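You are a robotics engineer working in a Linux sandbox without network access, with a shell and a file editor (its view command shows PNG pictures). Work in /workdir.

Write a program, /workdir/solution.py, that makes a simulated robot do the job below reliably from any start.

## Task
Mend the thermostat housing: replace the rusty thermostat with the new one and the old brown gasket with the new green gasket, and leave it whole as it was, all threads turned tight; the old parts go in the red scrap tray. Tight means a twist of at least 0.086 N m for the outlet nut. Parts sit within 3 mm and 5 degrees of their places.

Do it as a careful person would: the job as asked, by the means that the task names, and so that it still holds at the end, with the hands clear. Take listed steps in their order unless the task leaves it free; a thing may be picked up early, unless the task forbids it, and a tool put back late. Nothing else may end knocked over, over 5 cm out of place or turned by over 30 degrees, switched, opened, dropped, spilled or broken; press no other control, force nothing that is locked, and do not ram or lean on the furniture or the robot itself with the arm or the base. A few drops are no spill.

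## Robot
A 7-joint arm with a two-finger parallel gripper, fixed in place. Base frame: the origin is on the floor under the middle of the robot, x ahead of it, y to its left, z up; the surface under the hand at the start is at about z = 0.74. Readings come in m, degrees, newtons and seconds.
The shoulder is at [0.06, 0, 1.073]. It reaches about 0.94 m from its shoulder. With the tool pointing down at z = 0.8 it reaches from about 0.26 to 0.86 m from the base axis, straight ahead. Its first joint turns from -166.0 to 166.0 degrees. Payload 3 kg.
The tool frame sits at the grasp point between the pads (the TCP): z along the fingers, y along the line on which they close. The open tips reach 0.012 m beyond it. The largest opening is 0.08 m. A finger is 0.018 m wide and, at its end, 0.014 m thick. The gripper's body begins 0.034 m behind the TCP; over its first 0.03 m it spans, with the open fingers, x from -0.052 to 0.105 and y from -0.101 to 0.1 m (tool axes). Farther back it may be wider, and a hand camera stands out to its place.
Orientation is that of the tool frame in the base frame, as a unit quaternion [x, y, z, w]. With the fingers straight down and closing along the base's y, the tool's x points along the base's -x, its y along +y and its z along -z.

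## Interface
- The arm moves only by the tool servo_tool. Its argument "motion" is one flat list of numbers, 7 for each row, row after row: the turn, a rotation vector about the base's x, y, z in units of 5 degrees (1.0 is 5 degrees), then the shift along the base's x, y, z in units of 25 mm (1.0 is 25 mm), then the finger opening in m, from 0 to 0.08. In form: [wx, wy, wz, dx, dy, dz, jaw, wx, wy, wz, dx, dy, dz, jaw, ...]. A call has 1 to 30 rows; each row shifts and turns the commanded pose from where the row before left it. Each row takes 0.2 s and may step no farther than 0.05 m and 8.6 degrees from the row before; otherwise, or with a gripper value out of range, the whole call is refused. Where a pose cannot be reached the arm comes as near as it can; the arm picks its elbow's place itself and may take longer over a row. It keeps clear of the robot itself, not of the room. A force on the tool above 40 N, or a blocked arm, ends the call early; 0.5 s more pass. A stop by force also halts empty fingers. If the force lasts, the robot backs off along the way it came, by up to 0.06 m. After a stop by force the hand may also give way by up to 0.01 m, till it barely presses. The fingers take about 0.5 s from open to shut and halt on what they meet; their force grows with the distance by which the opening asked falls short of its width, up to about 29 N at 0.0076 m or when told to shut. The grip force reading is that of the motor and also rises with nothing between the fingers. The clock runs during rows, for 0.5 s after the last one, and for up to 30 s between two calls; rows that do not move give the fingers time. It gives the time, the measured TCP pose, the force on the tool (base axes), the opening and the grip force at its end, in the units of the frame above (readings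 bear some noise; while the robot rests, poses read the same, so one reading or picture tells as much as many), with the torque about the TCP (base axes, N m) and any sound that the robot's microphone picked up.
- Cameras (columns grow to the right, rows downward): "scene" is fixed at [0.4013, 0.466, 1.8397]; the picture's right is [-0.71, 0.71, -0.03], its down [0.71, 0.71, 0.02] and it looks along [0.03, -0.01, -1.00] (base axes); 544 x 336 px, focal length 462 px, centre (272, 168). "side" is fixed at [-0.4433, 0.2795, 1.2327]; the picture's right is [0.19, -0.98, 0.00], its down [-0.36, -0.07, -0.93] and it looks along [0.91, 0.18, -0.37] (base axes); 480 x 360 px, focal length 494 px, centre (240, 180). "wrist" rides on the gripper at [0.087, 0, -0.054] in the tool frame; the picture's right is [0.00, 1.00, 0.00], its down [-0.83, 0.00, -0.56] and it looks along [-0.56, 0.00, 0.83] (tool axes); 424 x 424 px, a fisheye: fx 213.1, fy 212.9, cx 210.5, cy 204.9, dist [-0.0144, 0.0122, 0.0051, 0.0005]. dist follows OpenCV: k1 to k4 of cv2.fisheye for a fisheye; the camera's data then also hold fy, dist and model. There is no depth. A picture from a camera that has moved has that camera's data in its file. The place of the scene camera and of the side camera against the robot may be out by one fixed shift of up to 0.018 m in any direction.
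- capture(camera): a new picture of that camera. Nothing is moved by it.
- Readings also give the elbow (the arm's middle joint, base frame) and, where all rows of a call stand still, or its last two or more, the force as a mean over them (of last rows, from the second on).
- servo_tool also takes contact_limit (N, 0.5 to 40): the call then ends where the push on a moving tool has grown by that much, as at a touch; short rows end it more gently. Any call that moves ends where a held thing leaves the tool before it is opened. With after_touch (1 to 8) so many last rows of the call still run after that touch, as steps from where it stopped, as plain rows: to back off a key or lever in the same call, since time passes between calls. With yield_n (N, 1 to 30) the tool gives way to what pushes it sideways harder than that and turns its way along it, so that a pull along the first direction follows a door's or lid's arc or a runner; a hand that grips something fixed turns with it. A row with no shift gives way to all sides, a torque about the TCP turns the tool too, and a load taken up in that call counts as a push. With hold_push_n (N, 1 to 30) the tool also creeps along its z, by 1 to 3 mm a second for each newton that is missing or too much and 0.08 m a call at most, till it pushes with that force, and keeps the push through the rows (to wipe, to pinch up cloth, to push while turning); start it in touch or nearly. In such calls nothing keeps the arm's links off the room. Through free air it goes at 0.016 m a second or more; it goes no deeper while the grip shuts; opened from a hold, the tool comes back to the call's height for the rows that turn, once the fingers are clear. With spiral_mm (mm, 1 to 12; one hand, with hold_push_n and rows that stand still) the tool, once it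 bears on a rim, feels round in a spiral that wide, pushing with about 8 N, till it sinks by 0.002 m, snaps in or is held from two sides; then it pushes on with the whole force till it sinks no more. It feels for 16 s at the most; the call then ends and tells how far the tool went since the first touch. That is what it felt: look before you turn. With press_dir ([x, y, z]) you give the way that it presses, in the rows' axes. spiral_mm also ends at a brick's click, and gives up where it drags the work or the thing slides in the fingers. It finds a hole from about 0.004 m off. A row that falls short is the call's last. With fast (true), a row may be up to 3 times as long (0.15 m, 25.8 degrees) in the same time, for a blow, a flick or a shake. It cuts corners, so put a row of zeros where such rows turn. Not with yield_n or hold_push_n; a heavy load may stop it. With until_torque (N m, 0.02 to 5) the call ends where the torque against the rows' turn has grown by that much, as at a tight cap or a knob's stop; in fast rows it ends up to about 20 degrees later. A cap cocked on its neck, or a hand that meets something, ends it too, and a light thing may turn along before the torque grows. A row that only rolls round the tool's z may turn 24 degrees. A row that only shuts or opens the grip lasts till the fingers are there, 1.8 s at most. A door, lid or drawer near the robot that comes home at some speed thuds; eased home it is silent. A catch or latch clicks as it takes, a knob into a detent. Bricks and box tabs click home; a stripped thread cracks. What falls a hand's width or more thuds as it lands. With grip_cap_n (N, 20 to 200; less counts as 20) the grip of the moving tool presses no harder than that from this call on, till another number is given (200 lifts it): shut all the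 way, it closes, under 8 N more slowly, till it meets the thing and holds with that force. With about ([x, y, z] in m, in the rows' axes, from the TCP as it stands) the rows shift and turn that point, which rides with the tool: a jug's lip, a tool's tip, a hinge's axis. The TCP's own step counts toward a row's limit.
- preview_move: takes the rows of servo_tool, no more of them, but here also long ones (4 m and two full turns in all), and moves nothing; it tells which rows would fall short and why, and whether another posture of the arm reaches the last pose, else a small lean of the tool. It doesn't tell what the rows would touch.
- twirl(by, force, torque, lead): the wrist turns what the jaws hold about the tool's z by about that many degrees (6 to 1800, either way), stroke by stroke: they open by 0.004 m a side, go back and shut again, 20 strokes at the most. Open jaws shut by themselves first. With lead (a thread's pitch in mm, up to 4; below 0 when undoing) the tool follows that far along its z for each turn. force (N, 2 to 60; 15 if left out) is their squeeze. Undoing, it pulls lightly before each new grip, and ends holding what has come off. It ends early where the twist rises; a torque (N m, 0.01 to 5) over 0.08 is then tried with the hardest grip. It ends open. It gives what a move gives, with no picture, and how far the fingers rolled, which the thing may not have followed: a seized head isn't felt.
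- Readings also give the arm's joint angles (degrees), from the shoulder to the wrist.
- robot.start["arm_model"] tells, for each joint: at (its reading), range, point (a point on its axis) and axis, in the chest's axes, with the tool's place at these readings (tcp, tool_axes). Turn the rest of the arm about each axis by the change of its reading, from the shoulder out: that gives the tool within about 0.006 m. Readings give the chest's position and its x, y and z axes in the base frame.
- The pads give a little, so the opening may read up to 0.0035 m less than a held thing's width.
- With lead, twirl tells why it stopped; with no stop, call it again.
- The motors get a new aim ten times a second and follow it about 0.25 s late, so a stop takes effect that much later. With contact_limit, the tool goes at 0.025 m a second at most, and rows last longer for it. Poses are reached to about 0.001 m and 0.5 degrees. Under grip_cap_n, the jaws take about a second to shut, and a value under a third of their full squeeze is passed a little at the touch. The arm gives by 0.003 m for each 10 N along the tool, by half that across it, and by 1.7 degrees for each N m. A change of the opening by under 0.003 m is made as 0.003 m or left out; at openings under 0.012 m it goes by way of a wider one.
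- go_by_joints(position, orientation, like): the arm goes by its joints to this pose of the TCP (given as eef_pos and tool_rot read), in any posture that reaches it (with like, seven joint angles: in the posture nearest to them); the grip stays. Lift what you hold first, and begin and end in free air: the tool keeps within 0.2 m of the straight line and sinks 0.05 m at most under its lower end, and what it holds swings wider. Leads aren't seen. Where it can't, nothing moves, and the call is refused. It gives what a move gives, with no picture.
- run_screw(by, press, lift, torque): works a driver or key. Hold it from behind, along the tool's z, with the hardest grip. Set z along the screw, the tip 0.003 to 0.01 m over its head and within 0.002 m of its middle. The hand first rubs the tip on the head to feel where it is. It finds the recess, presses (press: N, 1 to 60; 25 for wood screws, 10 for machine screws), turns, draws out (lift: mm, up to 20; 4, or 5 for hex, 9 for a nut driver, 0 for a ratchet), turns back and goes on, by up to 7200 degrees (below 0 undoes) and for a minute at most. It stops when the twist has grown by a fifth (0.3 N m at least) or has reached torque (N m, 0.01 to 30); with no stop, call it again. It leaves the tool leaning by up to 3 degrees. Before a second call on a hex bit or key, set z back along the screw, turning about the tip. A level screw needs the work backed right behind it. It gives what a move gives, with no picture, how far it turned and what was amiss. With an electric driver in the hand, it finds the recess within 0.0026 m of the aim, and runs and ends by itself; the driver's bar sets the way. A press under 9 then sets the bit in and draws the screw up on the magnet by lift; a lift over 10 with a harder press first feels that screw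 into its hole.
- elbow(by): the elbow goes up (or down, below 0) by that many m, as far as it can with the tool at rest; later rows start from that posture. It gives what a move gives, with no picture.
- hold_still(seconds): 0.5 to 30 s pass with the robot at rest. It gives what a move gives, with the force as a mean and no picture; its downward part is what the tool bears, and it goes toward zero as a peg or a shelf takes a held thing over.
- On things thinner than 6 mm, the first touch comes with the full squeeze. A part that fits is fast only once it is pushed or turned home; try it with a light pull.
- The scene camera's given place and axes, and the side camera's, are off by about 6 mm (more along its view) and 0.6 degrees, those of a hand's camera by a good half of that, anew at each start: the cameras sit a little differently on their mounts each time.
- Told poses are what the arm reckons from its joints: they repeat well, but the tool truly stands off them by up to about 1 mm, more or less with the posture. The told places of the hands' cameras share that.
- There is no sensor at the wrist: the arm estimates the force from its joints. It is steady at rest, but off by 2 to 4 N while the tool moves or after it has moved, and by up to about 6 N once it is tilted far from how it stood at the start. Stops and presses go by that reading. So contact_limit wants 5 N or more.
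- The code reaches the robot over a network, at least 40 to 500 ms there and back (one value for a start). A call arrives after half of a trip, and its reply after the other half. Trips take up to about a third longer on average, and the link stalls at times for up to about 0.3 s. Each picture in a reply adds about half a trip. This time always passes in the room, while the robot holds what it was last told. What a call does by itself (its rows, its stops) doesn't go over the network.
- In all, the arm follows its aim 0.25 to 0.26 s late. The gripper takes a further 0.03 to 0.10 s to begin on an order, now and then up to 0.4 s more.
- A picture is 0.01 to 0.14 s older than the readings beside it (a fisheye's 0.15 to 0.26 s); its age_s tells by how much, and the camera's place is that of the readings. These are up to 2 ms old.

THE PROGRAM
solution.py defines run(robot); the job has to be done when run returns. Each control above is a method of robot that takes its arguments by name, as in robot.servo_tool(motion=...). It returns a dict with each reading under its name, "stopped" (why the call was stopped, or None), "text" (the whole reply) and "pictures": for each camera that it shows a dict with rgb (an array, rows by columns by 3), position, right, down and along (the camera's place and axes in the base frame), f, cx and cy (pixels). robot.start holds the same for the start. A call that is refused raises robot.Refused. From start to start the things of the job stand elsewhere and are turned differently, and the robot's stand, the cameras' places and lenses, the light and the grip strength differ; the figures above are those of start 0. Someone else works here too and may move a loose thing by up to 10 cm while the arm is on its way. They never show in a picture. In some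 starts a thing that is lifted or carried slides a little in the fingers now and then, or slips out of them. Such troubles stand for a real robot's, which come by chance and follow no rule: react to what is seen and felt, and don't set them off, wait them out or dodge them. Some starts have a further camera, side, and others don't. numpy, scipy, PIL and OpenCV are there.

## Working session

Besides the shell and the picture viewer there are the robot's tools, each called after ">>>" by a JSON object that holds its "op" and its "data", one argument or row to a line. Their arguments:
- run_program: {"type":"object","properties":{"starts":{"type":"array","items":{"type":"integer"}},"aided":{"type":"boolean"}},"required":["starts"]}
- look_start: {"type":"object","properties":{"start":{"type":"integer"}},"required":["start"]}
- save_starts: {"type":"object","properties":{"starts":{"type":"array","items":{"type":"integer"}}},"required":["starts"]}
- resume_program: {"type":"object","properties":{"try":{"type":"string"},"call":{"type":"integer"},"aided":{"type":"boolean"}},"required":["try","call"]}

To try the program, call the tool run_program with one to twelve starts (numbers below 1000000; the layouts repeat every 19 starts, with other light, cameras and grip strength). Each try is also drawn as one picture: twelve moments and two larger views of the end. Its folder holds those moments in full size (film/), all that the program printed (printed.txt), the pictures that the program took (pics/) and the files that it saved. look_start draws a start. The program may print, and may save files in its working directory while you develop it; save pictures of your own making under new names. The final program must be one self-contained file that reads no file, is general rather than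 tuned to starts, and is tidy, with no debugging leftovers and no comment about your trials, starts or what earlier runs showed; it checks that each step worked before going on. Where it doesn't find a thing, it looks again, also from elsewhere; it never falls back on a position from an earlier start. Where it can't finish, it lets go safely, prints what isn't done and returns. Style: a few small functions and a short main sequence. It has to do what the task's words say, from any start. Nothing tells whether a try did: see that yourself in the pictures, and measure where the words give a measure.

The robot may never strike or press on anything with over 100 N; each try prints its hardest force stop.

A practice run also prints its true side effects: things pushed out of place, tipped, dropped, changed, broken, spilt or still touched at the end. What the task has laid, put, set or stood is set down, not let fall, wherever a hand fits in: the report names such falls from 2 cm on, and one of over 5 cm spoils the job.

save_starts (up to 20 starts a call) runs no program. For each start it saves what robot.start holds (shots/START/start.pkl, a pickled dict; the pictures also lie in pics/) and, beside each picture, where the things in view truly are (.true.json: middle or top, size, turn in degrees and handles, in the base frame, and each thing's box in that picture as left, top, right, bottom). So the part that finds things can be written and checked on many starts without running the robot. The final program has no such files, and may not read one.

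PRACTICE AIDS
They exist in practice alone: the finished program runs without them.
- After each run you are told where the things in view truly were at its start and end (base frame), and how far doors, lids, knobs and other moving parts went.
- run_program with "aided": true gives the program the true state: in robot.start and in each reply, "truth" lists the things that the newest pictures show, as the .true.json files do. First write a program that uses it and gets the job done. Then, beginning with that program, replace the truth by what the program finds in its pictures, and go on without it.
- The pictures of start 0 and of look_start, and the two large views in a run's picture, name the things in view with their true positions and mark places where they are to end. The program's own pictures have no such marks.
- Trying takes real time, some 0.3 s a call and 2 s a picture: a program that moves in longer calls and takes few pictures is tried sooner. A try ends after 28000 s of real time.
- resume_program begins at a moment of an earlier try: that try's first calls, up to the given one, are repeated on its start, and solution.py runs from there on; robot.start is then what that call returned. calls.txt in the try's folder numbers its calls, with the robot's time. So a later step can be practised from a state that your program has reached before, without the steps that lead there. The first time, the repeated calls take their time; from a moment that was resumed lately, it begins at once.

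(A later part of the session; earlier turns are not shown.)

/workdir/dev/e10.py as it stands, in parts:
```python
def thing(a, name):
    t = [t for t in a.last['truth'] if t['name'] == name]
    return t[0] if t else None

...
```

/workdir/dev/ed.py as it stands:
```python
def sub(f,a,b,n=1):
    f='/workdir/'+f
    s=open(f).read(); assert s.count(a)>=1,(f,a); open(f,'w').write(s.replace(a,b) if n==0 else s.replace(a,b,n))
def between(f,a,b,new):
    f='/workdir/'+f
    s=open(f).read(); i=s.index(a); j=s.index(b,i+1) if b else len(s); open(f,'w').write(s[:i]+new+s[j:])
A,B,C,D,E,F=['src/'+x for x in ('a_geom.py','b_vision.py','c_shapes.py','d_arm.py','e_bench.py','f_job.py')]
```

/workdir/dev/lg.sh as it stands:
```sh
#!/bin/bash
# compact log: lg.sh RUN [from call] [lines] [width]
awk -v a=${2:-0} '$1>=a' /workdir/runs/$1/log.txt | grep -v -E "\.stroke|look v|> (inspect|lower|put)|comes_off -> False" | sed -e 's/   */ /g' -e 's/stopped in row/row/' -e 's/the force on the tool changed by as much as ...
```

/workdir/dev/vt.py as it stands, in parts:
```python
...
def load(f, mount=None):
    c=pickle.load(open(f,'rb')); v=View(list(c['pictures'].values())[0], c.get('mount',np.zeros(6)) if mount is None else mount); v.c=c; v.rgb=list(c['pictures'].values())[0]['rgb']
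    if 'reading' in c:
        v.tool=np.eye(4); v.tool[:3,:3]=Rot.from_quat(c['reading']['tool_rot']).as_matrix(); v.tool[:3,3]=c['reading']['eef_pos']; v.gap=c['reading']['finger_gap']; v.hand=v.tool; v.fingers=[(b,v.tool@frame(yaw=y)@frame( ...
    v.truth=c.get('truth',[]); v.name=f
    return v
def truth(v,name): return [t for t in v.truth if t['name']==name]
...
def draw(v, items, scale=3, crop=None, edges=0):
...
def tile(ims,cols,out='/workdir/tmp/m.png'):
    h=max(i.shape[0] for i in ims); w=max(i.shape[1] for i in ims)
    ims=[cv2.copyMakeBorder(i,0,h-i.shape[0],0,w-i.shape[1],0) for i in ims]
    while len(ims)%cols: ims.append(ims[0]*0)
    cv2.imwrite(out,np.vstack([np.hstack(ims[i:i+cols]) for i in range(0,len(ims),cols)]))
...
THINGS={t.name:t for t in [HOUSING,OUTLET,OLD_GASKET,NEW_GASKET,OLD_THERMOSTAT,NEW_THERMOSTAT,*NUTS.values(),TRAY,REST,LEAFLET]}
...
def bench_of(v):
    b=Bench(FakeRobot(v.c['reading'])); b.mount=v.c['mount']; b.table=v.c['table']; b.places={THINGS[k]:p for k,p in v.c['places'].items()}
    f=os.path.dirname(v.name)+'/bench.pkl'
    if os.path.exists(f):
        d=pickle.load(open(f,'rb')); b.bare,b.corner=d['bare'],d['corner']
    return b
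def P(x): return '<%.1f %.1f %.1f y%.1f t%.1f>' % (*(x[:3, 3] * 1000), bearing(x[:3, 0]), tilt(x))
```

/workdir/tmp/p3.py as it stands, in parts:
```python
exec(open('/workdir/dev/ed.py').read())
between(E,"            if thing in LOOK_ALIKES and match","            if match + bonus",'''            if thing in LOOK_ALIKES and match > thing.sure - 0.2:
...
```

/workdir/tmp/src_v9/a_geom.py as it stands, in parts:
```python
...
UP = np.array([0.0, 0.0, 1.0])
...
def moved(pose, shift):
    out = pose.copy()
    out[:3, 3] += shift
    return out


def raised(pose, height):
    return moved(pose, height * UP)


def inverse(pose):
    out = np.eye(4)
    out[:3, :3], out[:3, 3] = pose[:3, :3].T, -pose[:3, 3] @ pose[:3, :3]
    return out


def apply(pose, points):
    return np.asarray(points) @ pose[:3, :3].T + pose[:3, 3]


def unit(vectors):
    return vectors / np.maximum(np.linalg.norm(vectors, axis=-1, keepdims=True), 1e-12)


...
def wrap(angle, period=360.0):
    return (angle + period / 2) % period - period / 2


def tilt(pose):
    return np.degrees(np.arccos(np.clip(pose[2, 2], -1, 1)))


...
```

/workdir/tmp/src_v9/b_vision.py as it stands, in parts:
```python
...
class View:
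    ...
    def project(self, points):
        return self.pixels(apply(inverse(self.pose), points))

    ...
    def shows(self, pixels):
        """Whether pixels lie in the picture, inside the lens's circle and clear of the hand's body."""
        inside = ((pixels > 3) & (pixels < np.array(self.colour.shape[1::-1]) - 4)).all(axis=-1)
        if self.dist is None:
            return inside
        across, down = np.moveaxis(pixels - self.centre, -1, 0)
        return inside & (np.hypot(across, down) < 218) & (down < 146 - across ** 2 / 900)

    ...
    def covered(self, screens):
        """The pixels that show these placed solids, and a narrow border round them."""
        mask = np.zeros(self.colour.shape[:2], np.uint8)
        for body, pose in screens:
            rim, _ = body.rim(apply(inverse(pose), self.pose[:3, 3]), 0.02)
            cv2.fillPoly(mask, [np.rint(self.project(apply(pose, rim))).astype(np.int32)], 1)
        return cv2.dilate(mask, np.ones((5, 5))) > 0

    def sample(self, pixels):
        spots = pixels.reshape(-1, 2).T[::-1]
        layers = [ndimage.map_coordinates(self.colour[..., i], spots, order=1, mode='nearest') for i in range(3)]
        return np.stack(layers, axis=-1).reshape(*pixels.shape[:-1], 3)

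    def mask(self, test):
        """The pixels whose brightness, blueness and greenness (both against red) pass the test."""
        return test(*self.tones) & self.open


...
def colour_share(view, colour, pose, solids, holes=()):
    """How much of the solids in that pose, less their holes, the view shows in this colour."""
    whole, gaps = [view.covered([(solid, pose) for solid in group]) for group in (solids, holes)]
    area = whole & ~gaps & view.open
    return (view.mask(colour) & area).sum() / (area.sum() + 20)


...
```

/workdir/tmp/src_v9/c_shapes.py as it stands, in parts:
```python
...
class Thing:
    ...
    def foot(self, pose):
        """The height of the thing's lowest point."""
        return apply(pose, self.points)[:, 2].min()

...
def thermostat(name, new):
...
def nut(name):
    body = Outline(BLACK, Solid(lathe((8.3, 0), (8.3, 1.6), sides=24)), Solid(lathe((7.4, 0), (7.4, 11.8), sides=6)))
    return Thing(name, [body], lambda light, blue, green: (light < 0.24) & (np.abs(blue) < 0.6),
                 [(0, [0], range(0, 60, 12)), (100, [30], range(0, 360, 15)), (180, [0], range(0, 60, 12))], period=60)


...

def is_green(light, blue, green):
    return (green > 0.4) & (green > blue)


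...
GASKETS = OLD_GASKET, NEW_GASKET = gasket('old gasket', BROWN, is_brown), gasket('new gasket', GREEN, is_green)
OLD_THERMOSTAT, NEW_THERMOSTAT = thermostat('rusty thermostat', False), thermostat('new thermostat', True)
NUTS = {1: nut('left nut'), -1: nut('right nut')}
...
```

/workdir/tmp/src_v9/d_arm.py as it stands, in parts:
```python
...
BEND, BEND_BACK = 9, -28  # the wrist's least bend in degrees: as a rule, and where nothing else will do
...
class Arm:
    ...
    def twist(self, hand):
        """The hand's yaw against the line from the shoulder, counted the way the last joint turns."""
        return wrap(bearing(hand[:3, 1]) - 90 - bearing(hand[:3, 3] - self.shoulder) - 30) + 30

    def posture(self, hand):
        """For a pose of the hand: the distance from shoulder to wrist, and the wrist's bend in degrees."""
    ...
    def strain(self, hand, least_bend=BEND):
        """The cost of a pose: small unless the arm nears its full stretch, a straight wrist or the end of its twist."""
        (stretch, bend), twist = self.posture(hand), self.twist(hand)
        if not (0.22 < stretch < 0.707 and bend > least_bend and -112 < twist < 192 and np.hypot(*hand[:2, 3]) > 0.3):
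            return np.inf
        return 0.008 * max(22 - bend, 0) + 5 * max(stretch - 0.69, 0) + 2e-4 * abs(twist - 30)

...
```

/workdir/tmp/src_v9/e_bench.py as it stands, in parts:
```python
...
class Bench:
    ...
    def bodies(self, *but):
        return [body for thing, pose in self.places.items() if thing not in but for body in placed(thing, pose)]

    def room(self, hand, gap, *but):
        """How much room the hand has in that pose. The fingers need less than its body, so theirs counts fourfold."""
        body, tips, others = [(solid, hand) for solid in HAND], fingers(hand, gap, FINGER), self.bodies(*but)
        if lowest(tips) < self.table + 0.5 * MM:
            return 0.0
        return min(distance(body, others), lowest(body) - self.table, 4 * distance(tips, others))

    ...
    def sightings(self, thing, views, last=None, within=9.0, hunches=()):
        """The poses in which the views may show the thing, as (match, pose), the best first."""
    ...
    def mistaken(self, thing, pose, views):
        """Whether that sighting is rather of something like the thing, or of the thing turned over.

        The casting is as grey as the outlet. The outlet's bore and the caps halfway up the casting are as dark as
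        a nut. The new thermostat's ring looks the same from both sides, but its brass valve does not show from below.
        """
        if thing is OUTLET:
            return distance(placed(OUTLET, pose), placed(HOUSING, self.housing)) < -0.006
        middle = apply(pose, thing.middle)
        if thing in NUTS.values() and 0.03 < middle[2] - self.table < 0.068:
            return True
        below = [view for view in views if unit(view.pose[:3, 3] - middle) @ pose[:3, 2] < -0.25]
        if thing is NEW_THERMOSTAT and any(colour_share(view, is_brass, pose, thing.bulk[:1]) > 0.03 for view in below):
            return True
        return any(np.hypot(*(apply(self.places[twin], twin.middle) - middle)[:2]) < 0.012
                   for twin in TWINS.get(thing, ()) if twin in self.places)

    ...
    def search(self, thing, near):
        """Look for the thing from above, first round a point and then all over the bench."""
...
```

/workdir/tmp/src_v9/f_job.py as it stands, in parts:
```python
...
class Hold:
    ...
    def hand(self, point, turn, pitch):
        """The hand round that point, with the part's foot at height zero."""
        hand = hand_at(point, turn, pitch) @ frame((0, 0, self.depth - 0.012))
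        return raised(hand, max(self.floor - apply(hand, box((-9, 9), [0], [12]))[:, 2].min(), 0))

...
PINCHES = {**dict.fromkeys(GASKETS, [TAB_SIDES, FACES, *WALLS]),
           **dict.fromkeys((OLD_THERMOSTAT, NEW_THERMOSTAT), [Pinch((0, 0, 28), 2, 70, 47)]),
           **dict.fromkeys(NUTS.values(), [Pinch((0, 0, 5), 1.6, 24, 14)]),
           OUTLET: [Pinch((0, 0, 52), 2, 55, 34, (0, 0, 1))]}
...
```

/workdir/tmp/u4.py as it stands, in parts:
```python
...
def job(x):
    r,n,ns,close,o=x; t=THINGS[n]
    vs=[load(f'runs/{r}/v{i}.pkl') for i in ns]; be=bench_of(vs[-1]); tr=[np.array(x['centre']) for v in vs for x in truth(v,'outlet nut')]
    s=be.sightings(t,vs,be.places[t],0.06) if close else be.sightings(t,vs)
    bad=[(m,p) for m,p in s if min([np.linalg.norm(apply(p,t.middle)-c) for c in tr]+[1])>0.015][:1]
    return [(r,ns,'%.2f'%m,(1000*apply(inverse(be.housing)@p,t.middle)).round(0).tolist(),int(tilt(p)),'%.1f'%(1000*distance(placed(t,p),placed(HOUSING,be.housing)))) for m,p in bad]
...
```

```bash
cd /workdir; sed -n 340,356p runs/053_start79/log.txt | cut -c1-330; cat > tmp/a1.py <<'E'
exec(open('/workdir/dev/vt.py').read())
ims=[]
for i in (51,52,53,54,55,58):
    v=load(f'runs/053_start79/v{i}.pkl'); ims.append(draw(v,[],1.3))
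    print(i,[(t['name'],np.round(t['centre'],3),t.get('yaw'),t.get('tilt')) for t in v.truth if 'thermostat' in t['name'] and 'rest' not in t['name']])
tile(ims,3)
E
python tmp/a1.py
```

```text
 421  871.3     DROP 10 <504.1 599.5 886.2 y-115.8 t179.8>
 421  871.3    ! lower Mishap dropped on purpose
 421  871.3   ! put Mishap dropped on purpose
 421  871.3  ! scrap Mishap dropped on purpose
 421  871.3  > recover 
 424  875.8   > search  rusty_thermostat [0.5037 0.5991 0.8368]
 427  878.9    look v51 <503.2 598.7 940.1 y-126.4 t179.7> gap 0.0794
 430  885.5    look v52 <503.5 598.6 940.5 y-6.5 t179.6> gap 0.0794
 433  894.2    look v53 <503.7 599.3 940.2 y163.4 t179.7> gap 0.0794
 433  894.2    = sightings  rusty_thermostat [v51 v52 v53] -> [[0.7666 <436.7 470.6 778.0 y-14.0 t121.6>] [0.7659 <436.7 470.6 778.0 y-14.0 t121.6>] [0.7039 <391.1 488.7 748.1 y-14.1 t59.0>] [0.6872 <391.4 487.0 747.3 y3.3 t57.4>] ..97] (5.9s)
 433  894.2    > inspect  rusty_thermostat <436.7 470.6 778.0 y-14.0 t121.6> 0.12
 436  905.6     look v54 <416.1 477.7 835.4 y173.2 t179.6> gap 0.0794
 439  911.5     look v55 <416.4 478.1 835.3 y-96.6 t179.7> gap 0.0794
 439  911.5     = sightings  rusty_thermostat [v54 v55] <436.7 470.6 778.0 y-14.0 t121.6> 0.06 -> [[0.7186 <436.7 469.7 778.5 y-15.0 t119.5>] [0.7097 <391.0 489.7 750.1 y-34.2 t60.3>] [0.4575 <436.0 469.5 781.1 y-14.7 t127.8>] [0.4476 <436.0 469.5 781.1 y-25.2 t127.7>] ..11] (0.6s)
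 439  911.5    = inspect  -> <436.7 469.7 778.5 y-15.0 t119.5> (0.7s)
 439  911.5   = search  -> <436.7 469.7 778.5 y-15.0 t119.5> (6.8s)
 439  911.5  > scrap  rusty_thermostat
51 [('new thermostat', array([0.41, 0.48, 0.76]), 35.0, 61), ('rusty thermostat', array([0.52, 0.59, 0.77]), -106.0, 0)]
52 [('new thermostat', array([0.41, 0.48, 0.76]), 35.0, 61), ('rusty thermostat', array([0.52, 0.59, 0.77]), -106.0, 0)]
53 [('new thermostat', array([0.41, 0.48, 0.76]), 35.0, 61), ('rusty thermostat', array([0.52, 0.59, 0.77]), -106.0, 0)]
54 [('new thermostat', array([0.41, 0.48, 0.76]), 35.0, 61), ('rusty thermostat', array([0.52, 0.59, 0.77]), -106.0, 0)]
55 [('new thermostat', array([0.41, 0.48, 0.76]), 35.0, 61), ('rusty thermostat', array([0.52, 0.59, 0.77]), -106.0, 0)]
58 [('new thermostat', array([0.41, 0.48, 0.76]), 35.0, 61), ('rusty thermostat', array([0.52, 0.59, 0.77]), -106.0, 0)]
```

View /workdir/tmp/m.png

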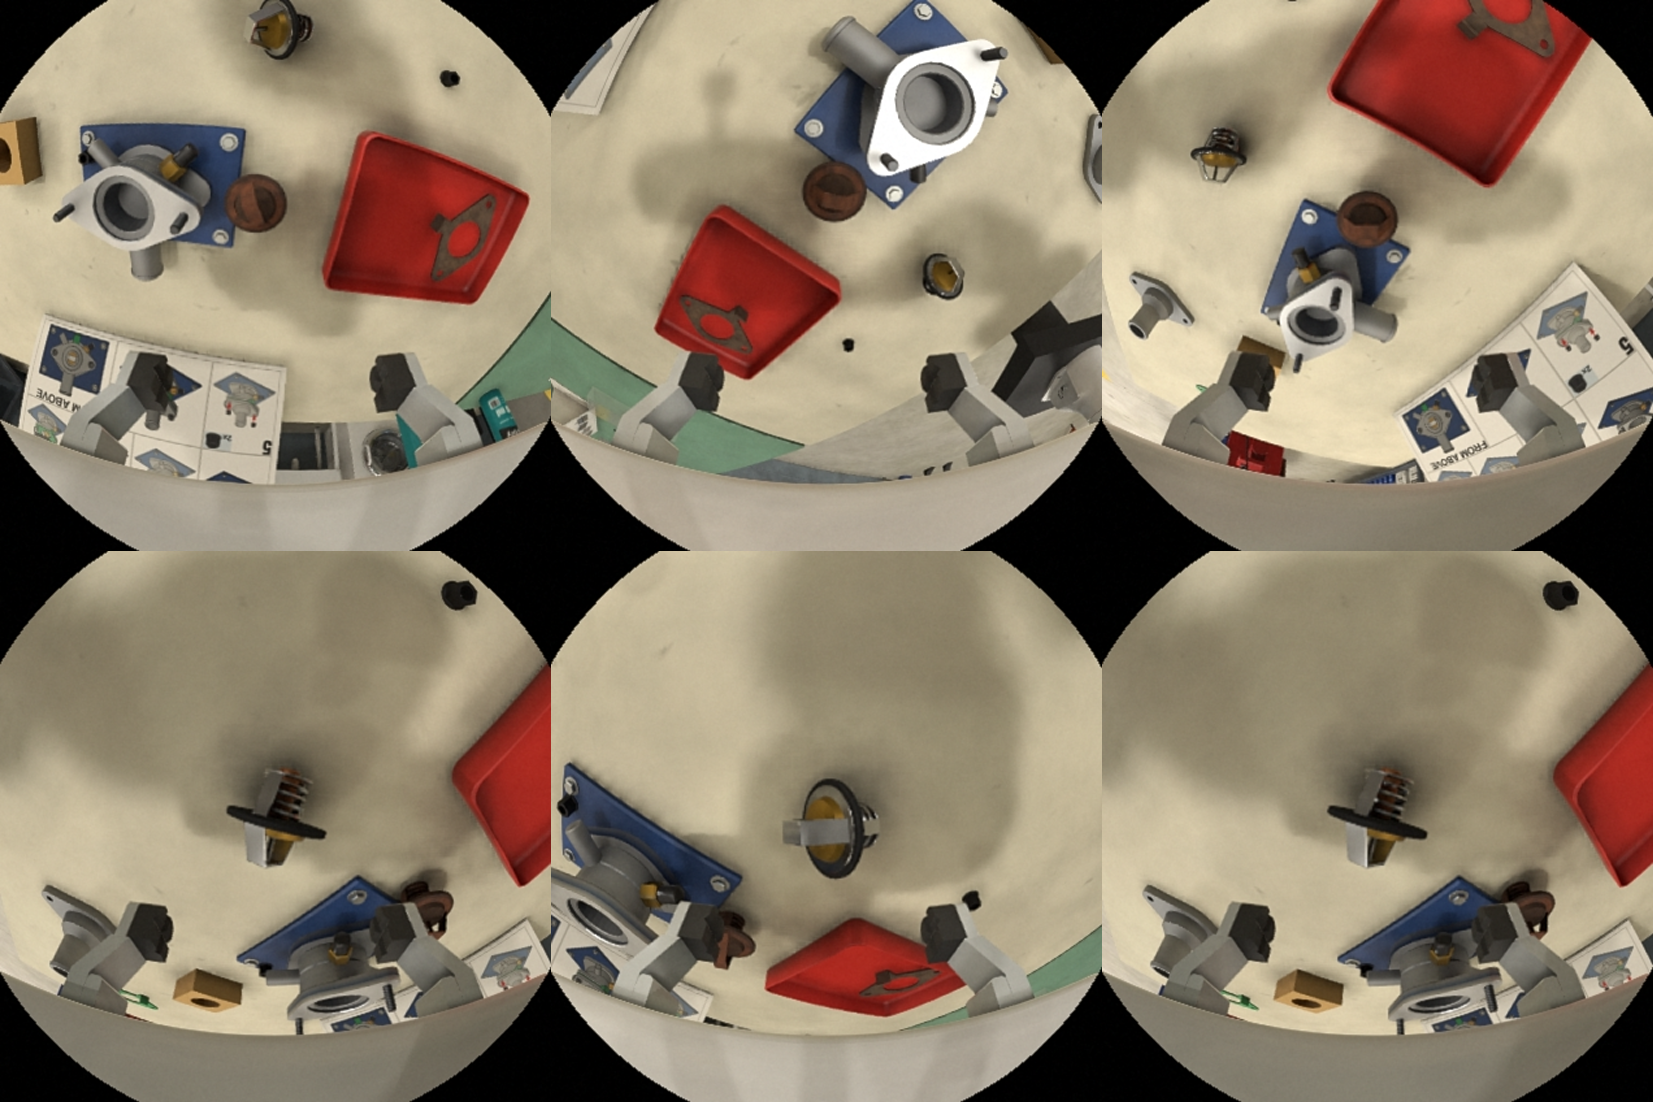

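```bash
cd /workdir; nproc; cat > tmp/a2.py <<'E'
import re
from multiprocessing import Pool
exec(open('/workdir/dev/vt.py').read())
def cases():
    for r in sorted(glob.glob('runs/0[345]*')):
        if not os.path.exists(r+'/log.txt'): continue
        for l in open(r+'/log.txt'):
            m=re.search(r'sightings +(\w+_thermostat) \[v(\d+) v(\d+)( v\d+)?\].* -> \[\[([\d.]+) <([-\d.]+) ([-\d.]+) ([-\d.]+) y([-\d.]+) t([\d.]+)',l)
            if m and float(m[5])>0.5: yield r,m[1].replace('_',' '),[int(m[2]),int(m[3])]+([int(m[4][2:])] if m[4] else []),float(m[5]),np.array([float(m[i]) for i in (6,7,8,9,10)])
def is_rust(light,blue,green): return (light<0.48)&(green<-0.25)&(green>-0.9)&(blue<-0.2)&(green<0.55*blue)
def job(c):
    r,n,ids,m0,p0=c
    try:
        vs=[load(f'{r}/v{i}.pkl') for i in ids]
        if not vs[-1].truth: return None
        be=bench_of(vs[-1]); t=THINGS[n]
        s=be.sightings(t,vs,be.places.get(t),0.06) if len(ids)==2 and t in be.places else be.sightings(t,vs)
        if not s: return None
        pose=s[0][1]; mid=apply(pose,t.middle)
        tr=[(np.linalg.norm(np.array(x['centre'])-mid),x['name']) for v in vs for x in v.truth if x['name'].endswith('thermostat')]
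        d,name=min(tr)
        out=[]
        for v in vs:
            if not v.shows(v.project([mid]))[0]: continue
            area=v.covered([(s_,pose) for s_ in t.bulk])&v.open&~v.covered([(b,q) for b,q in be.bodies(t)][:0])
            area=ndimage.binary_erosion(area,iterations=3)&~v.mask(is_table)
            if area.sum()>20: out.append((area.sum(),*[np.median(x[area]) for x in v.tones],colour_share(v,is_rust,pose,t.bulk),colour_share(v,is_brass,pose,t.bulk)))
        return r[5:],n,ids,name,d,tilt(pose),s[0][0],np.array(out)
    except Exception as e: return None
C=list(cases()); print(len(C))
import random; random.seed(0)
C2=[c for c in C if c[4][4]>20 or len(c[2])==3]; C1=[c for c in C if not(c[4][4]>20 or len(c[2])==3)]
C=random.sample(C2,min(len(C2),110))+random.sample(C1,130)
with Pool(2) as pool: R=[x for x in pool.map(job,C,1) if x]
pickle.dump(R,open('tmp/a2.pkl','wb'))
E
timeout 560 python tmp/a2.py; python - <<'E'
import pickle,numpy as np
R=pickle.load(open('/workdir/tmp/a2.pkl','rb'))
np.set_printoptions(precision=2,suppress=True,linewidth=150)
for name in ('rusty thermostat','new thermostat'):
    X=[r for r in R if r[3]==name and r[4]<0.02 and len(r[7])]
    print(name,len(X))
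    A=np.vstack([r[7] for r in X]); print(np.percentile(A,[0,2,10,50,90,98,100],axis=0))
    print('max rust',np.percentile([r[7][:,4].max() for r in X],[0,2,10,50,90,98,100]))
    print('max brass',np.percentile([r[7][:,5].max() for r in X],[0,2,10,50,90,98,100]))
E
```

```text
2
520
rusty thermostat 85
[[ 363.      0.13   -0.62   -0.46    0.27    0.  ]
 [ 667.8     0.15   -0.57   -0.44    0.37    0.  ]
 [2348.6     0.19   -0.55   -0.42    0.51    0.  ]
 [3914.5     0.22   -0.46   -0.36    0.68    0.  ]
 [4266.4     0.27   -0.38   -0.3     0.85    0.  ]
 [4622.26    0.3    -0.33   -0.25    0.88    0.  ]
 [4951.      0.35   -0.25   -0.19    0.9     0.  ]]
max rust [0.4  0.48 0.6  0.7  0.86 0.88 0.9 ]
max brass [0. 0. 0. 0. 0. 0. 0.]
new thermostat 143
[[  47.      0.14   -0.34   -0.13    0.      0.  ]
 [ 151.24    0.21   -0.25   -0.11    0.      0.  ]
 [ 268.8     0.25   -0.08   -0.05    0.      0.03]
 [2710.      0.35    0.05    0.      0.      0.13]
 [3904.8     0.59    0.09    0.02    0.01    0.24]
 [4183.32    0.69    0.12    0.03    0.07    0.27]
 [4295.      0.79    0.24    0.05    0.1     0.28]]
max rust [0.   0.   0.   0.   0.04 0.08 0.1 ]
max brass [0.   0.   0.07 0.19 0.26 0.28 0.28]
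```

```bash
cd /workdir; grep -c is_rust src/*.py; python - <<'E'
exec(open('/workdir/dev/ed.py').read())
if 'is_rust' not in open('/workdir/'+C).read():
    sub(C,'''def is_green(''','''def is_rust(light, blue, green):
    return (light < 0.48) & (green > -0.9) & (green < np.minimum(0.55 * blue, -0.25)) & (blue < -0.2)


def is_green(''')
    sub(C,'''OLD_THERMOSTAT, NEW_THERMOSTAT = thermostat('rusty thermostat', False), thermostat('new thermostat', True)''','''THERMOSTATS = OLD_THERMOSTAT, NEW_THERMOSTAT = thermostat('rusty thermostat', False), thermostat('new thermostat', True)''')
    sub(E,'''a nut. The new thermostat's ring looks the same from both sides, but its brass valve does not show from below.
''','''a nut. The thermostats differ by their rust. The new one's ring looks the same from both sides, but its brass
        valve does not show from below.
''')
    sub(E,'''        below = [view for view in views if unit(''','''        if thing in THERMOSTATS:
            rusty = any(colour_share(view, is_rust, pose, thing.bulk) > 0.2 for view in views)
            if rusty != (thing is OLD_THERMOSTAT):
                return True
        below = [view for view in views if unit(''')
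    sub(F,'''dict.fromkeys((OLD_THERMOSTAT, NEW_THERMOSTAT), [Pinch''','''dict.fromkeys(THERMOSTATS, [Pinch''')
E
awk 'length>120' src/*.py; cat > tmp/a3.py <<'E'
exec(open('/workdir/dev/vt.py').read())
vs=[load(f'runs/053_start79/v{i}.pkl') for i in (51,52,53)]; be=bench_of(vs[-1])
print([('%.2f'%m,P(q)) for m,q in be.sightings(OLD_THERMOSTAT,vs)[:4]])
print([('%.2f'%m,P(q)) for m,q in be.sightings(NEW_THERMOSTAT,vs)[:4]])
ims=[]
for s in (78,80):
    fs=sorted(glob.glob(f'runs/053_start{s}/v*.pkl'),key=lambda f:int(f.split('/v')[1][:-4]))
    for f in fs[-2:]:
        v=load(f); ims.append(draw(v,[],1.6))
    d=pickle.load(open(f'runs/053_start{s}/bench.pkl','rb'))
    for n in ('left nut','right nut'): print(s,n,P(inverse(d['places']['housing'])@d['places'][n]), [(np.round(apply(inverse(d['places']['housing']),t['centre'])*1000,1),t['tilt']) for t in v.truth if 'nut' in t['name']])
    print(P(d['places']['housing']))
tile(ims,2)
E
python tmp/a3.py; tail -n 8 runs/053_start78/log.txt | cut -c1-200;  tail -n 8 runs/053_start80/log.txt | cut -c1-200
```

```text
src/a_geom.py:0
src/b_vision.py:0
src/c_shapes.py:0
src/d_arm.py:0
src/e_bench.py:0
src/f_job.py:0
[('0.67', '<515.5 588.8 738.3 y0.5 t0.7>'), ('0.67', '<515.5 588.8 738.3 y0.5 t0.7>'), ('0.67', '<515.5 588.8 738.3 y0.5 t0.7>'), ('0.67', '<515.5 588.8 738.3 y0.5 t0.7>')]
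[('0.69', '<390.7 489.0 748.1 y-29.8 t59.6>'), ('0.69', '<390.7 489.0 748.1 y-29.1 t59.6>'), ('0.69', '<390.7 489.0 748.1 y-29.2 t59.6>'), ('0.69', '<390.7 489.0 748.1 y-29.2 t59.6>')]
78 left nut <-0.1 51.8 83.0 y-0.2 t0.0> [(array([-0.1, 52.4, 88.9]), 0), (array([-19.7, -67.8,  13.9]), 0)]
78 right nut <-20.1 -68.2 7.5 y130.2 t0.0> [(array([-0.1, 52.4, 88.9]), 0), (array([-19.7, -67.8,  13.9]), 0)]
<481.1 621.9 740.1 y44.9 t0.0>
80 left nut <-0.1 51.8 82.9 y-0.7 t0.0> [(array([ 0.2, 52.1, 89.3]), 0), (array([-68.4, -20.7,   8.3]), 92)]
80 right nut <-73.4 -24.0 7.4 y124.5 t91.4> [(array([ 0.2, 52.1, 89.3]), 0), (array([-68.4, -20.7,   8.3]), 92)]
<445.7 516.0 739.7 y45.0 t0.0>
 823 1331.4    = inspect  -> <515.0 559.4 747.6 y175.1 t0.0> (1.6s)
 823 1331.4   = strokes_up  -1 -> None (1.6s)
 823 1331.4   = plan_pick  right_nut   -> None (0.1s)
 823 1331.4   = plan_pick  right_nut   -> None (0.9s)
 823 1331.4   = plan_pick  right_nut   -> None (5.4s)
 823 1331.4  ! fit_nut Stuck the right nut lies where the hand cannot take it
 823 1331.4  > withdraw 
 825 1341.1  end
 840 1404.2    = inspect  -> <410.8 447.1 747.1 y169.4 t91.4> (1.3s)
 840 1404.2   = strokes_up  -1 -> None (1.3s)
 840 1404.2   = plan_pick  right_nut   -> None (0.0s)
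 840 1404.2   = plan_pick  right_nut   -> None (0.3s)
 840 1404.2   = plan_pick  right_nut   -> None (6.2s)
 840 1404.2  ! fit_nut Stuck the right nut lies where the hand cannot take it
 840 1404.2  > withdraw 
 842 1414.3  end
```

View /workdir/tmp/m.png

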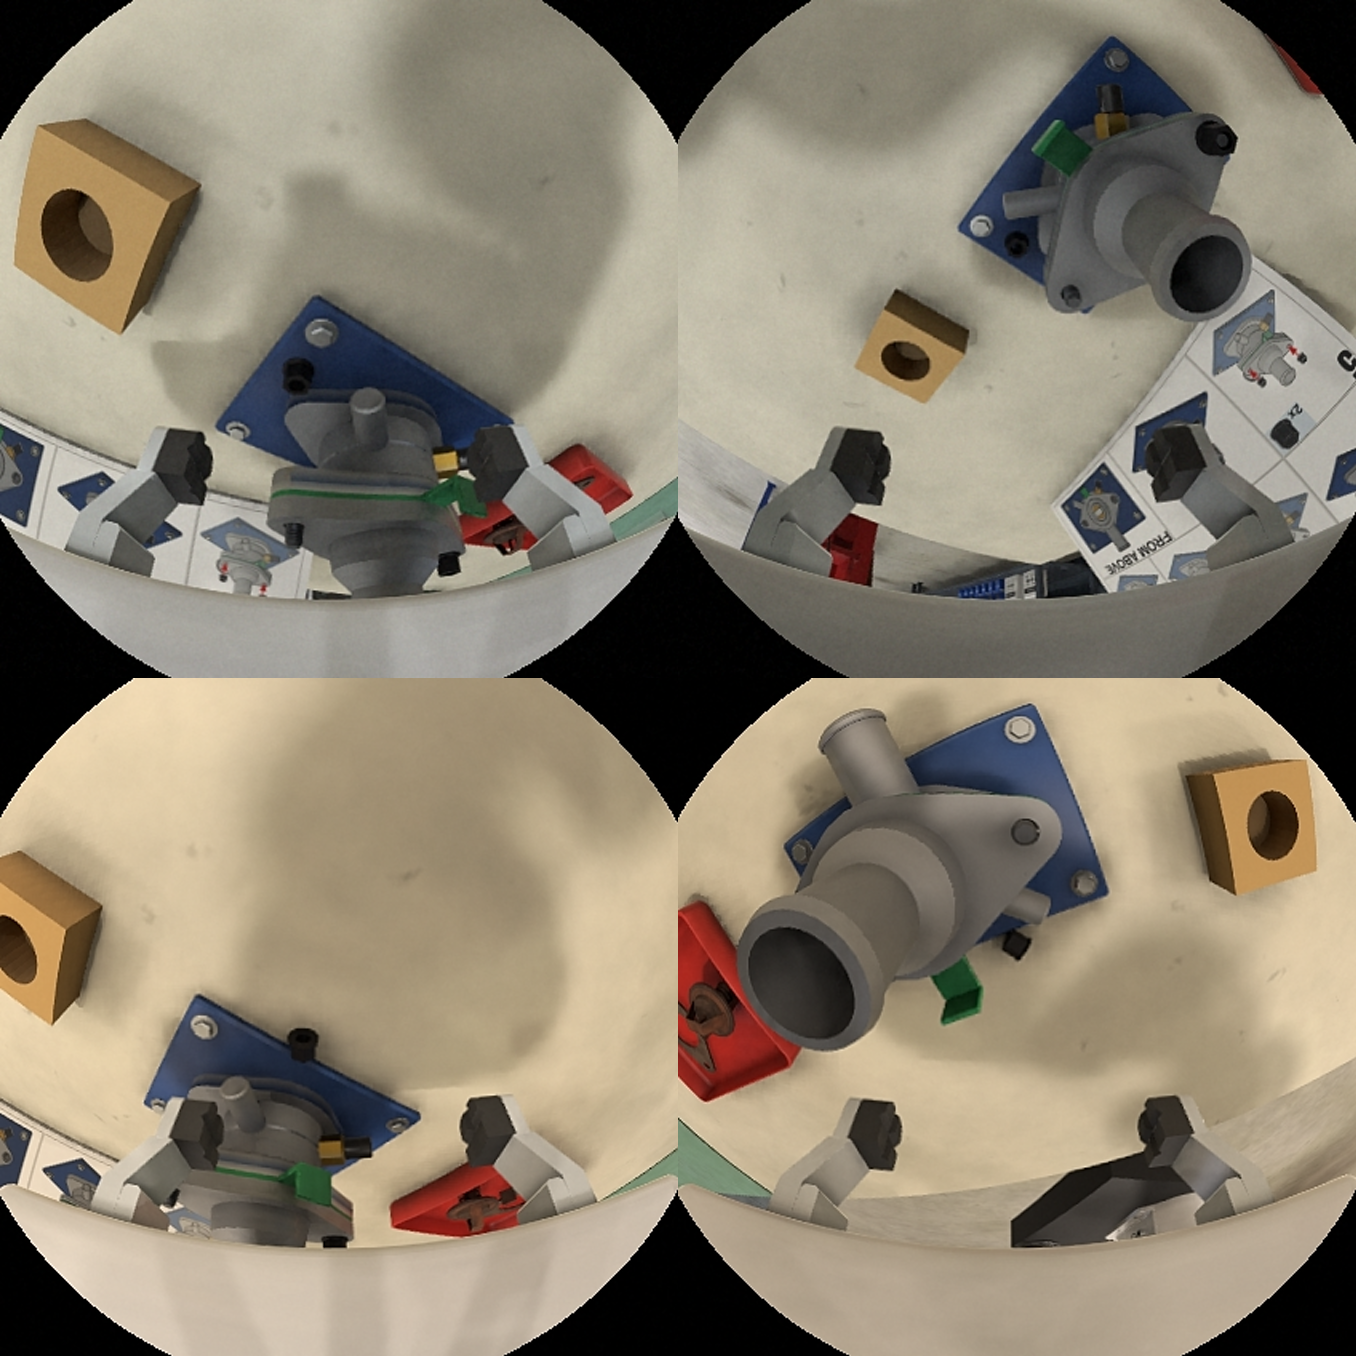

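```bash
cd /workdir; cat > tmp/a4.py <<'E'
exec(open('/workdir/dev/vt.py').read())
for s in (78,80):
    fs=sorted(glob.glob(f'runs/053_start{s}/v*.pkl'),key=lambda f:int(f.split('/v')[1][:-4]))
    v=load(fs[-1]); be=bench_of(v); d=pickle.load(open(f'runs/053_start{s}/bench.pkl','rb'))
    be.places={THINGS[k]:p for k,p in d['places'].items()}
    nut=NUTS[-1]; pose=be.places[nut]; hold=PINCHES[nut][0]; foot=nut.foot(pose); pt=apply(pose,hold.point)-foot*UP
    R=[]
    for yaw in range(0,360,15):
        for pitch in (-23,-15,0,15,30,38,45,50,57,65,72,80):
            h=raised(hold.hand(pt,yaw,pitch),foot)
            r0=be.room(h,hold.opening,nut)
            if r0<0.002: continue
            rv=min(be.room(raised(h,z),hold.opening,nut) for z in (0,.025,.05))
            ra=min(be.room(moved(h,-z*h[:3,2]),hold.opening,nut) for z in (0,.025,.05))
            R.append((wrap(yaw-45),pitch,r0*1e3,rv*1e3,ra*1e3,be.arm.posture(h)[0],be.arm.posture(h)[1],be.arm.twist(h),min(be.arm.strain(h,BEND_BACK),9)))
    print(s,'yaw pitch room0 vertical axial stretch bend twist strain'); print(np.array(R))
E
python tmp/a4.py
```

```text
78 yaw pitch room0 vertical axial stretch bend twist strain
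[]
80 yaw pitch room0 vertical axial stretch bend twist strain
[[-180.     45.      9.11    8.88    9.11    0.43  -45.22  172.85    9.  ]
 [-180.     50.      2.91    2.91    2.91    0.43  -51.76  172.85    9.  ]]
```

```bash
cd /workdir; for s in 83 87; do c=$(grep -E "> fit  new_gasket" runs/053_start$s/log.txt | head -1 | awk '{print $1}'); echo "== $s"; dev/lg.sh 053_start$s $c 400 170 | grep -v -E "sightings|= inspect|plan_pick.*None" | head -62; done
```

```text
== 83
 501 944.6 = fit -> True (2.0s)
 501 944.6 > fit new_gasket
 508 958.4 = plan_pick new_gasket -> [0.05229 <694.1 -115.1 757.7 y153.9 t169.0> 0.03116] (0.0s)
 508 958.4 > pick new_gasket <694.1 -115.1 757.7 y153.9 t169.0> 
 522 977.9 in_hand match 0.91 shift [-0.1 -0.8 -0.2] turn [ 0. -0.1 -0.1]
 524 986.8 DROP 13 <545.9 -14.1 878.8 y-104.8 t168.8>
 524 986.8 ! lower Mishap dropped on purpose
 524 986.8 ! put Mishap dropped on purpose
 524 986.8 ! fit Mishap dropped on purpose
 524 986.8 > recover 
 527 991.0 > search new_gasket [0.5998 -0.02942 0.8612]
 542 1028.2 = search -> <631.7 -160.8 749.8 y45.2 t170.0> (9.3s)
 542 1028.2 > fit new_gasket
 549 1038.8 = plan_pick new_gasket -> [1.253 <654.2 -141.4 756.1 y-44.8 t157.0> 0.2697] (0.6s)
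 549 1038.8 > pick new_gasket <654.2 -141.4 756.1 y-44.8 t157.0> 
 563 1063.6 ! pick Mishap the fingers missed the new gasket
 563 1063.6 ! fit Mishap the fingers missed the new gasket
 563 1063.6 > recover 
 565 1067.5 > fit new_gasket
 572 1078.2 = plan_pick new_gasket -> [1.401 <655.3 -137.6 752.7 y-41.7 t180.0> 0.2243] (0.8s)
 572 1078.2 > pick new_gasket <655.3 -137.6 752.7 y-41.7 t180.0> 
 586 1099.8 in_hand match 0.85 shift [-0.6 -0.3 -0.2] turn [ 0.2 -0.3 -1. ]
 591 1113.7 in_hand match 0.83 shift [ 0.1 -0.7 0.3] turn [ 0.6 -0.4 0.1]
 594 1119.8 stop: row 7: touch aske [0.3024, -0.426, 0.8032] F [-1.4, 3.5, 1.8] gap 0.0112
 594 1119.8 = lower -> -0.0009278 (0.6s)
 596 1122.4 > fit new_gasket
 609 1143.8 = plan_pick new_gasket -> [1.173 <361.0 -369.5 756.3 y-131.7 t157.0> 0.2598] (0.7s)
 609 1143.8 > pick new_gasket <361.0 -369.5 756.3 y-131.7 t157.0> 
 622 1167.0 ! pick Mishap the fingers missed the new gasket
 622 1167.0 ! fit Mishap the fingers missed the new gasket
 622 1167.0 > recover 
 624 1170.8 > fit new_gasket
 631 1181.3 = plan_pick new_gasket -> [1.184 <372.0 -378.9 755.7 y-130.0 t157.0> 0.2601] (0.7s)
 631 1181.3 > pick new_gasket <372.0 -378.9 755.7 y-130.0 t157.0> 
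 643 1200.8 stop: row 1: the force on the tool passed its limit at 40 N (the [0.3722, -0.3798, 0.759] F [-0.8, 1.4, 6.6] gap 0.0
 643 1200.8 ! pick Mishap row 1: the force on the tool passed its limit at 40 N (the readings are from after the stop); the commanded pose is now the measured one
 643 1200.8 ! fit Mishap row 1: the force on the tool passed its limit at 40 N (the readings are from after the stop); the commanded pose is now the measured one
 643 1200.8 > recover 
 645 1204.8 > fit new_gasket
 652 1215.2 = plan_pick new_gasket -> [1.397 <364.1 -389.0 754.8 y-105.0 t165.0> 0.4494] (0.8s)
 652 1215.2 > pick new_gasket <364.1 -389.0 754.8 y-105.0 t165.0> 
 666 1235.1 in_hand match 0.76 shift [-1. 0.1 0.3] turn [-0.8 -0.6 -0.1]
 671 1247.7 in_hand match 0.77 shift [ 0.3 -0.2 -0. ] turn [ 0. -0.1 0.2]
 676 1255.2 = lower -> -0.0008926 (0.2s)
 678 1258.4 > fit new_gasket
 685 1272.7 > search new_gasket [0.343 -0.4506 0.7962]
 738 1424.7 ! search Stuck the new gasket was not found
 738 1424.7 ! fit Stuck the new gasket was not found
 738 1424.7 > withdraw 
 740 1427.5 end
== 87
 460 780.4 = fit -> True (1.8s)
 460 780.4 > fit new_gasket
 467 794.6 = plan_pick new_gasket -> [0.04453 <744.3 290.5 756.7 y147.2 t180.0> 0.01716] (0.0s)
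 467 794.6 > pick new_gasket <744.3 290.5 756.7 y147.2 t180.0> 
 476 806.6 in_hand match 0.92 shift [-1. -0.1 0.2] turn [-0.4 -0.3 -0.7]
 478 815.9 stop: [0.4507, 0.4523, 0.8751] F [-1.0, -0.6, 0.2] gap 0.0 heard: thud
 478 815.9 DROP 19 <450.7 452.3 875.1 y-67.2 t179.7>
 478 815.9 ! lower Mishap dropped on purpose
 478 815.9 ! put Mishap dropped on purpose
 478 815.9 ! fit Mishap dropped on purpose
 478 815.9 > recover 
 481 819.5 > search new_gasket [0.5022 0.4748 0.8588]
 496 855.4 = search -> <554.8 443.7 765.0 y177.6 t165.4> (10.5s)
 496 855.4 > fit new_gasket
 503 866.1 = plan_pick new_gasket -> [1.524 <608.1 440.1 759.8 y-1.1 t157.0> 0.5684] (1.5s)
 503 866.1 > pick new_gasket <608.1 440.1 759.8 y-1.1 t157.0> 
 513 885.3 in_hand match 0.18 wide 0.25 shift [0. 0. 0.] turn [0. 0. 0.]
 518 899.3 in_hand match 0.19 wide 0.28 shift [0. 0. 0.] turn [0. 0. 0.]
 522 907.0 stop: row 7: touch aske [0.5511, 0.1546, 0.8286] F [2.6, -0.2, -0.6] gap 0.0174
 522 907.0 = lower -> -0.0003231 (2.1s)
 524 909.3 > fit new_gasket
 531 919.7 = plan_pick new_gasket -> [1.387 <555.2 148.2 753.5 y-149.2 t180.0> 0.2374] (0.7s)
 531 919.7 > pick new_gasket <555.2 148.2 753.5 y-149.2 t180.0> 
 545 937.0 in_hand match 0.84 shift [-1.3 -1.4 0.2] turn [0.5 0.4 1.1]
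 549 944.8 in_hand match 0.87 shift [0.3 0.6 0.2] turn [-0.2 -0.3 -0.1]
 555 952.6 stop: row 7: touch aske [0.5133, 0.1372, 0.8048] F [2.5, -1.9, -1.8] gap 0.0112
 555 952.6 = lower -> -7.672e-05 (0.2s)
 557 955.0 > fit new_gasket
 570 977.1 = plan_pick new_gasket -> [1.442 <495.0 209.1 756.0 y-53.8 t157.0> 0.4601] (0.9s)
 570 977.1 > pick new_gasket <495.0 209.1 756.0 y-53.8 t157.0> 
 584 995.9 in_hand match 0.75 shift [-0. 0.4 0.4] turn [-0.2 -0.2 -0.7]
 589 1007.5 in_hand match 0.60 shift [ 0.3 -0.3 2. ] turn [ 0.9 2.2 -0. ]
 595 1015.2 = lower -> -0.001296 (0.2s)
 597 1017.9 > fit new_gasket
 604 1028.4 > search new_gasket [0.5133 0.1747 0.795]
 641 1121.4 ! search Stuck the new gasket was not found
 641 1121.4 ! fit Stuck the new gasket was not found
 641 1121.4 > withdraw 
 643 1133.8 end
```

```bash
cd /workdir; for s in 83 87; do echo == $s; awk -v a=$([ $s = 83 ] && echo 571 || echo 524) '$1>=a' runs/053_start$s/log.txt | grep -E "look v|= inspect|lower ->" | cut -c1-110 | head -32; done; cat > tmp/a5.py <<'E'
exec(open('/workdir/dev/vt.py').read())
ims=[]
for s,a,b in ((83,586,686),(87,545,604)):
    for f in sorted(glob.glob(f'runs/053_start{s}/v*.pkl'),key=lambda f:int(f.split('/v')[1][:-4])):
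        v=load(f)
        if a<=v.c['call']<=b and v.c['load']:
            im=draw(v,[],0.95); cv2.putText(im,'%d %d'%(s,v.c['call']),(5,20),0,0.6,(0,255,255),2); ims.append(im)
            print(s,v.c['call'],P(v.hand),P(v.hand@v.c['load'][1]),[(np.round(t['centre'],3),t['yaw'],t['tilt']) for t in truth(v,'new gasket')])
tile(ims,4)
E
python tmp/a5.py
```

```text
== 83
 572 1078.2    look v75 <623.6 -168.8 835.4 y-136.8 t179.9> gap 0.0799
 572 1078.2   = inspect  -> <635.6 -159.7 748.9 y48.3 t170.0> (1.2s)
 586 1099.8    look v76 <655.0 -137.9 752.5 y-41.4 t179.7> gap 0.0112
 591 1113.7     look v77 <304.0 -426.6 833.0 y62.2 t100.1> gap 0.0112
 600 1128.6    look v78 <343.3 -436.8 914.9 y62.7 t179.6> gap 0.0241
 603 1133.9    look v79 <343.2 -436.8 914.9 y152.6 t179.5> gap 0.0241
 606 1138.5    look v80 <394.7 -393.1 834.8 y160.1 t179.8> gap 0.0241
 609 1143.8    look v81 <394.6 -393.5 834.7 y70.0 t179.6> gap 0.0241
 609 1143.8   = inspect  -> <384.7 -387.5 749.6 y138.3 t170.7> (2.2s)
 628 1175.9    look v82 <393.5 -394.5 835.1 y-139.7 t179.8> gap 0.0799
 631 1181.3    look v83 <393.1 -394.9 834.5 y-49.8 t179.9> gap 0.0799
 631 1181.3   = inspect  -> <396.2 -396.1 749.3 y140.0 t170.1> (1.2s)
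 649 1209.9    look v84 <405.4 -403.8 835.5 y-139.4 t179.6> gap 0.0799
 652 1215.2    look v85 <405.7 -403.9 835.6 y-49.5 t179.7> gap 0.0799
 652 1215.2   = inspect  -> <393.3 -395.1 749.0 y136.6 t170.2> (1.2s)
 666 1235.1    look v86 <364.4 -388.7 754.7 y-104.9 t165.1> gap 0.0102
 671 1247.7     look v87 <351.3 -478.2 826.7 y30.1 t100.1> gap 0.0102
 682 1265.0    look v88 <344.5 -438.4 884.1 y93.3 t179.9> gap 0.0244
 685 1272.7    look v89 <344.3 -438.1 884.3 y-87.0 t180.0> gap 0.0244
 688 1280.0    look v90 <344.5 -450.8 939.3 y122.4 t179.9> gap 0.0244
 691 1286.1    look v91 <344.5 -450.5 939.6 y-117.7 t179.9> gap 0.0244
 694 1294.3    look v92 <344.5 -450.9 939.8 y52.2 t179.9> gap 0.0244
 697 1311.6    look v93 <512.1 -0.4 1039.9 y-180.0 t179.7> gap 0.0244
 702 1323.4    look v94 <530.3 218.9 1039.9 y179.9 t180.0> gap 0.0244
 705 1331.1    look v95 <530.3 -251.7 1039.8 y179.9 t179.9> gap 0.0244
 708 1343.3    look v96 <581.3 -150.8 1040.1 y-60.1 t179.7> gap 0.0244
 711 1348.8    look v97 <581.0 98.4 1039.7 y-30.3 t179.7> gap 0.0244
 715 1358.6    look v98 <581.0 98.4 1040.0 y110.1 t179.7> gap 0.0244
 719 1376.4     look v99 <452.3 -435.8 847.7 y42.2 t179.7> gap 0.0244
 722 1383.3     look v100 <452.3 -435.5 847.6 y-167.9 t179.7> gap 0.0244
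 725 1389.8    look v101 <380.6 -200.6 1039.7 y-179.7 t179.6> gap 0.0244
 728 1394.7    look v102 <380.2 -0.9 1039.6 y-179.7 t179.6> gap 0.0244
== 87
 528  914.8    look v70 <542.7 166.8 864.3 y109.0 t179.6> gap 0.0798
 531  919.7    look v71 <542.9 167.0 864.7 y-161.2 t179.7> gap 0.0798
 531  919.7   = inspect  -> <540.0 173.6 749.7 y-59.2 t170.1> (1.2s)
 545  937.0    look v72 <555.8 148.2 753.2 y-149.0 t179.8> gap 0.0112
 549  944.8     look v73 <514.7 138.0 833.1 y121.2 t100.1> gap 0.0112
 561  962.4    look v74 <544.0 167.3 896.4 y-130.7 t179.8> gap 0.0242
 564  968.1    look v75 <543.6 167.7 916.1 y109.3 t179.7> gap 0.0242
 567  972.2    look v76 <529.0 230.4 835.0 y116.0 t179.9> gap 0.0242
 570  977.1    look v77 <529.2 230.5 834.8 y-153.8 t179.8> gap 0.0242
 570  977.1   = inspect  -> <517.6 228.6 749.7 y-172.1 t171.0> (1.8s)
 584  995.9    look v78 <494.9 209.4 756.0 y-53.8 t157.4> gap 0.0101
 589 1007.5     look v79 <542.8 167.4 825.2 y90.2 t99.9> gap 0.0101
 601 1023.5    look v80 <503.3 180.3 882.1 y112.2 t179.9> gap 0.0242
 604 1028.4    look v81 <503.8 180.2 882.0 y-158.0 t179.7> gap 0.0242
 607 1031.6    look v82 <513.6 175.1 939.7 y-158.8 t179.6> gap 0.0242
 610 1037.3    look v83 <514.2 174.7 939.4 y-39.0 t179.7> gap 0.0242
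 613 1045.0    look v84 <513.8 174.2 939.3 y131.1 t179.7> gap 0.0242
 616 1059.4    look v85 <396.7 467.0 1039.9 y-135.2 t179.6> gap 0.0242
 619 1064.3    look v86 <255.0 635.8 1039.5 y-135.2 t179.7> gap 0.0242
 622 1071.6    look v87 <586.3 302.7 1039.7 y-135.2 t179.6> gap 0.0242
 625 1084.4    look v88 <550.6 407.6 1039.9 y-15.5 t179.8> gap 0.0242
 628 1089.5    look v89 <373.9 584.2 1040.0 y14.8 t179.6> gap 0.0242
 632 1098.6    look v90 <373.9 584.8 1039.9 y154.9 t179.7> gap 0.0242
 635 1112.4    look v91 <444.1 231.5 1040.0 y-135.1 t179.5> gap 0.0242
 638 1116.9    look v92 <302.7 372.1 1039.7 y-135.1 t179.5> gap 0.0242
 641 1121.4    look v93 <162.5 513.4 1039.8 y-135.1 t179.6> gap 0.0242
83 586 <655.0 -137.9 752.5 y-41.4 t179.7> <635.6 -159.7 748.9 y48.3 t170.0> []
83 591 <304.0 -426.6 833.0 y62.2 t100.1> <330.7 -438.2 831.9 y140.7 t100.0> []
83 666 <364.4 -388.7 754.7 y-104.9 t165.1> <393.3 -395.2 749.0 y136.6 t170.2> []
83 671 <351.3 -478.2 826.7 y30.1 t100.1> <341.5 -449.8 825.0 y-47.0 t81.2> []
87 545 <555.8 148.2 753.2 y-149.0 t179.8> <540.0 173.6 749.7 y-59.2 t170.1> []
87 549 <514.7 138.0 833.1 y121.2 t100.1> <537.7 155.2 831.8 y-159.5 t99.7> []
87 584 <494.9 209.4 756.0 y-53.8 t157.4> <517.7 228.6 749.7 y-172.2 t171.0> []
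87 589 <542.8 167.4 825.2 y90.2 t99.9> <513.5 174.4 824.5 y16.2 t73.6> []
```

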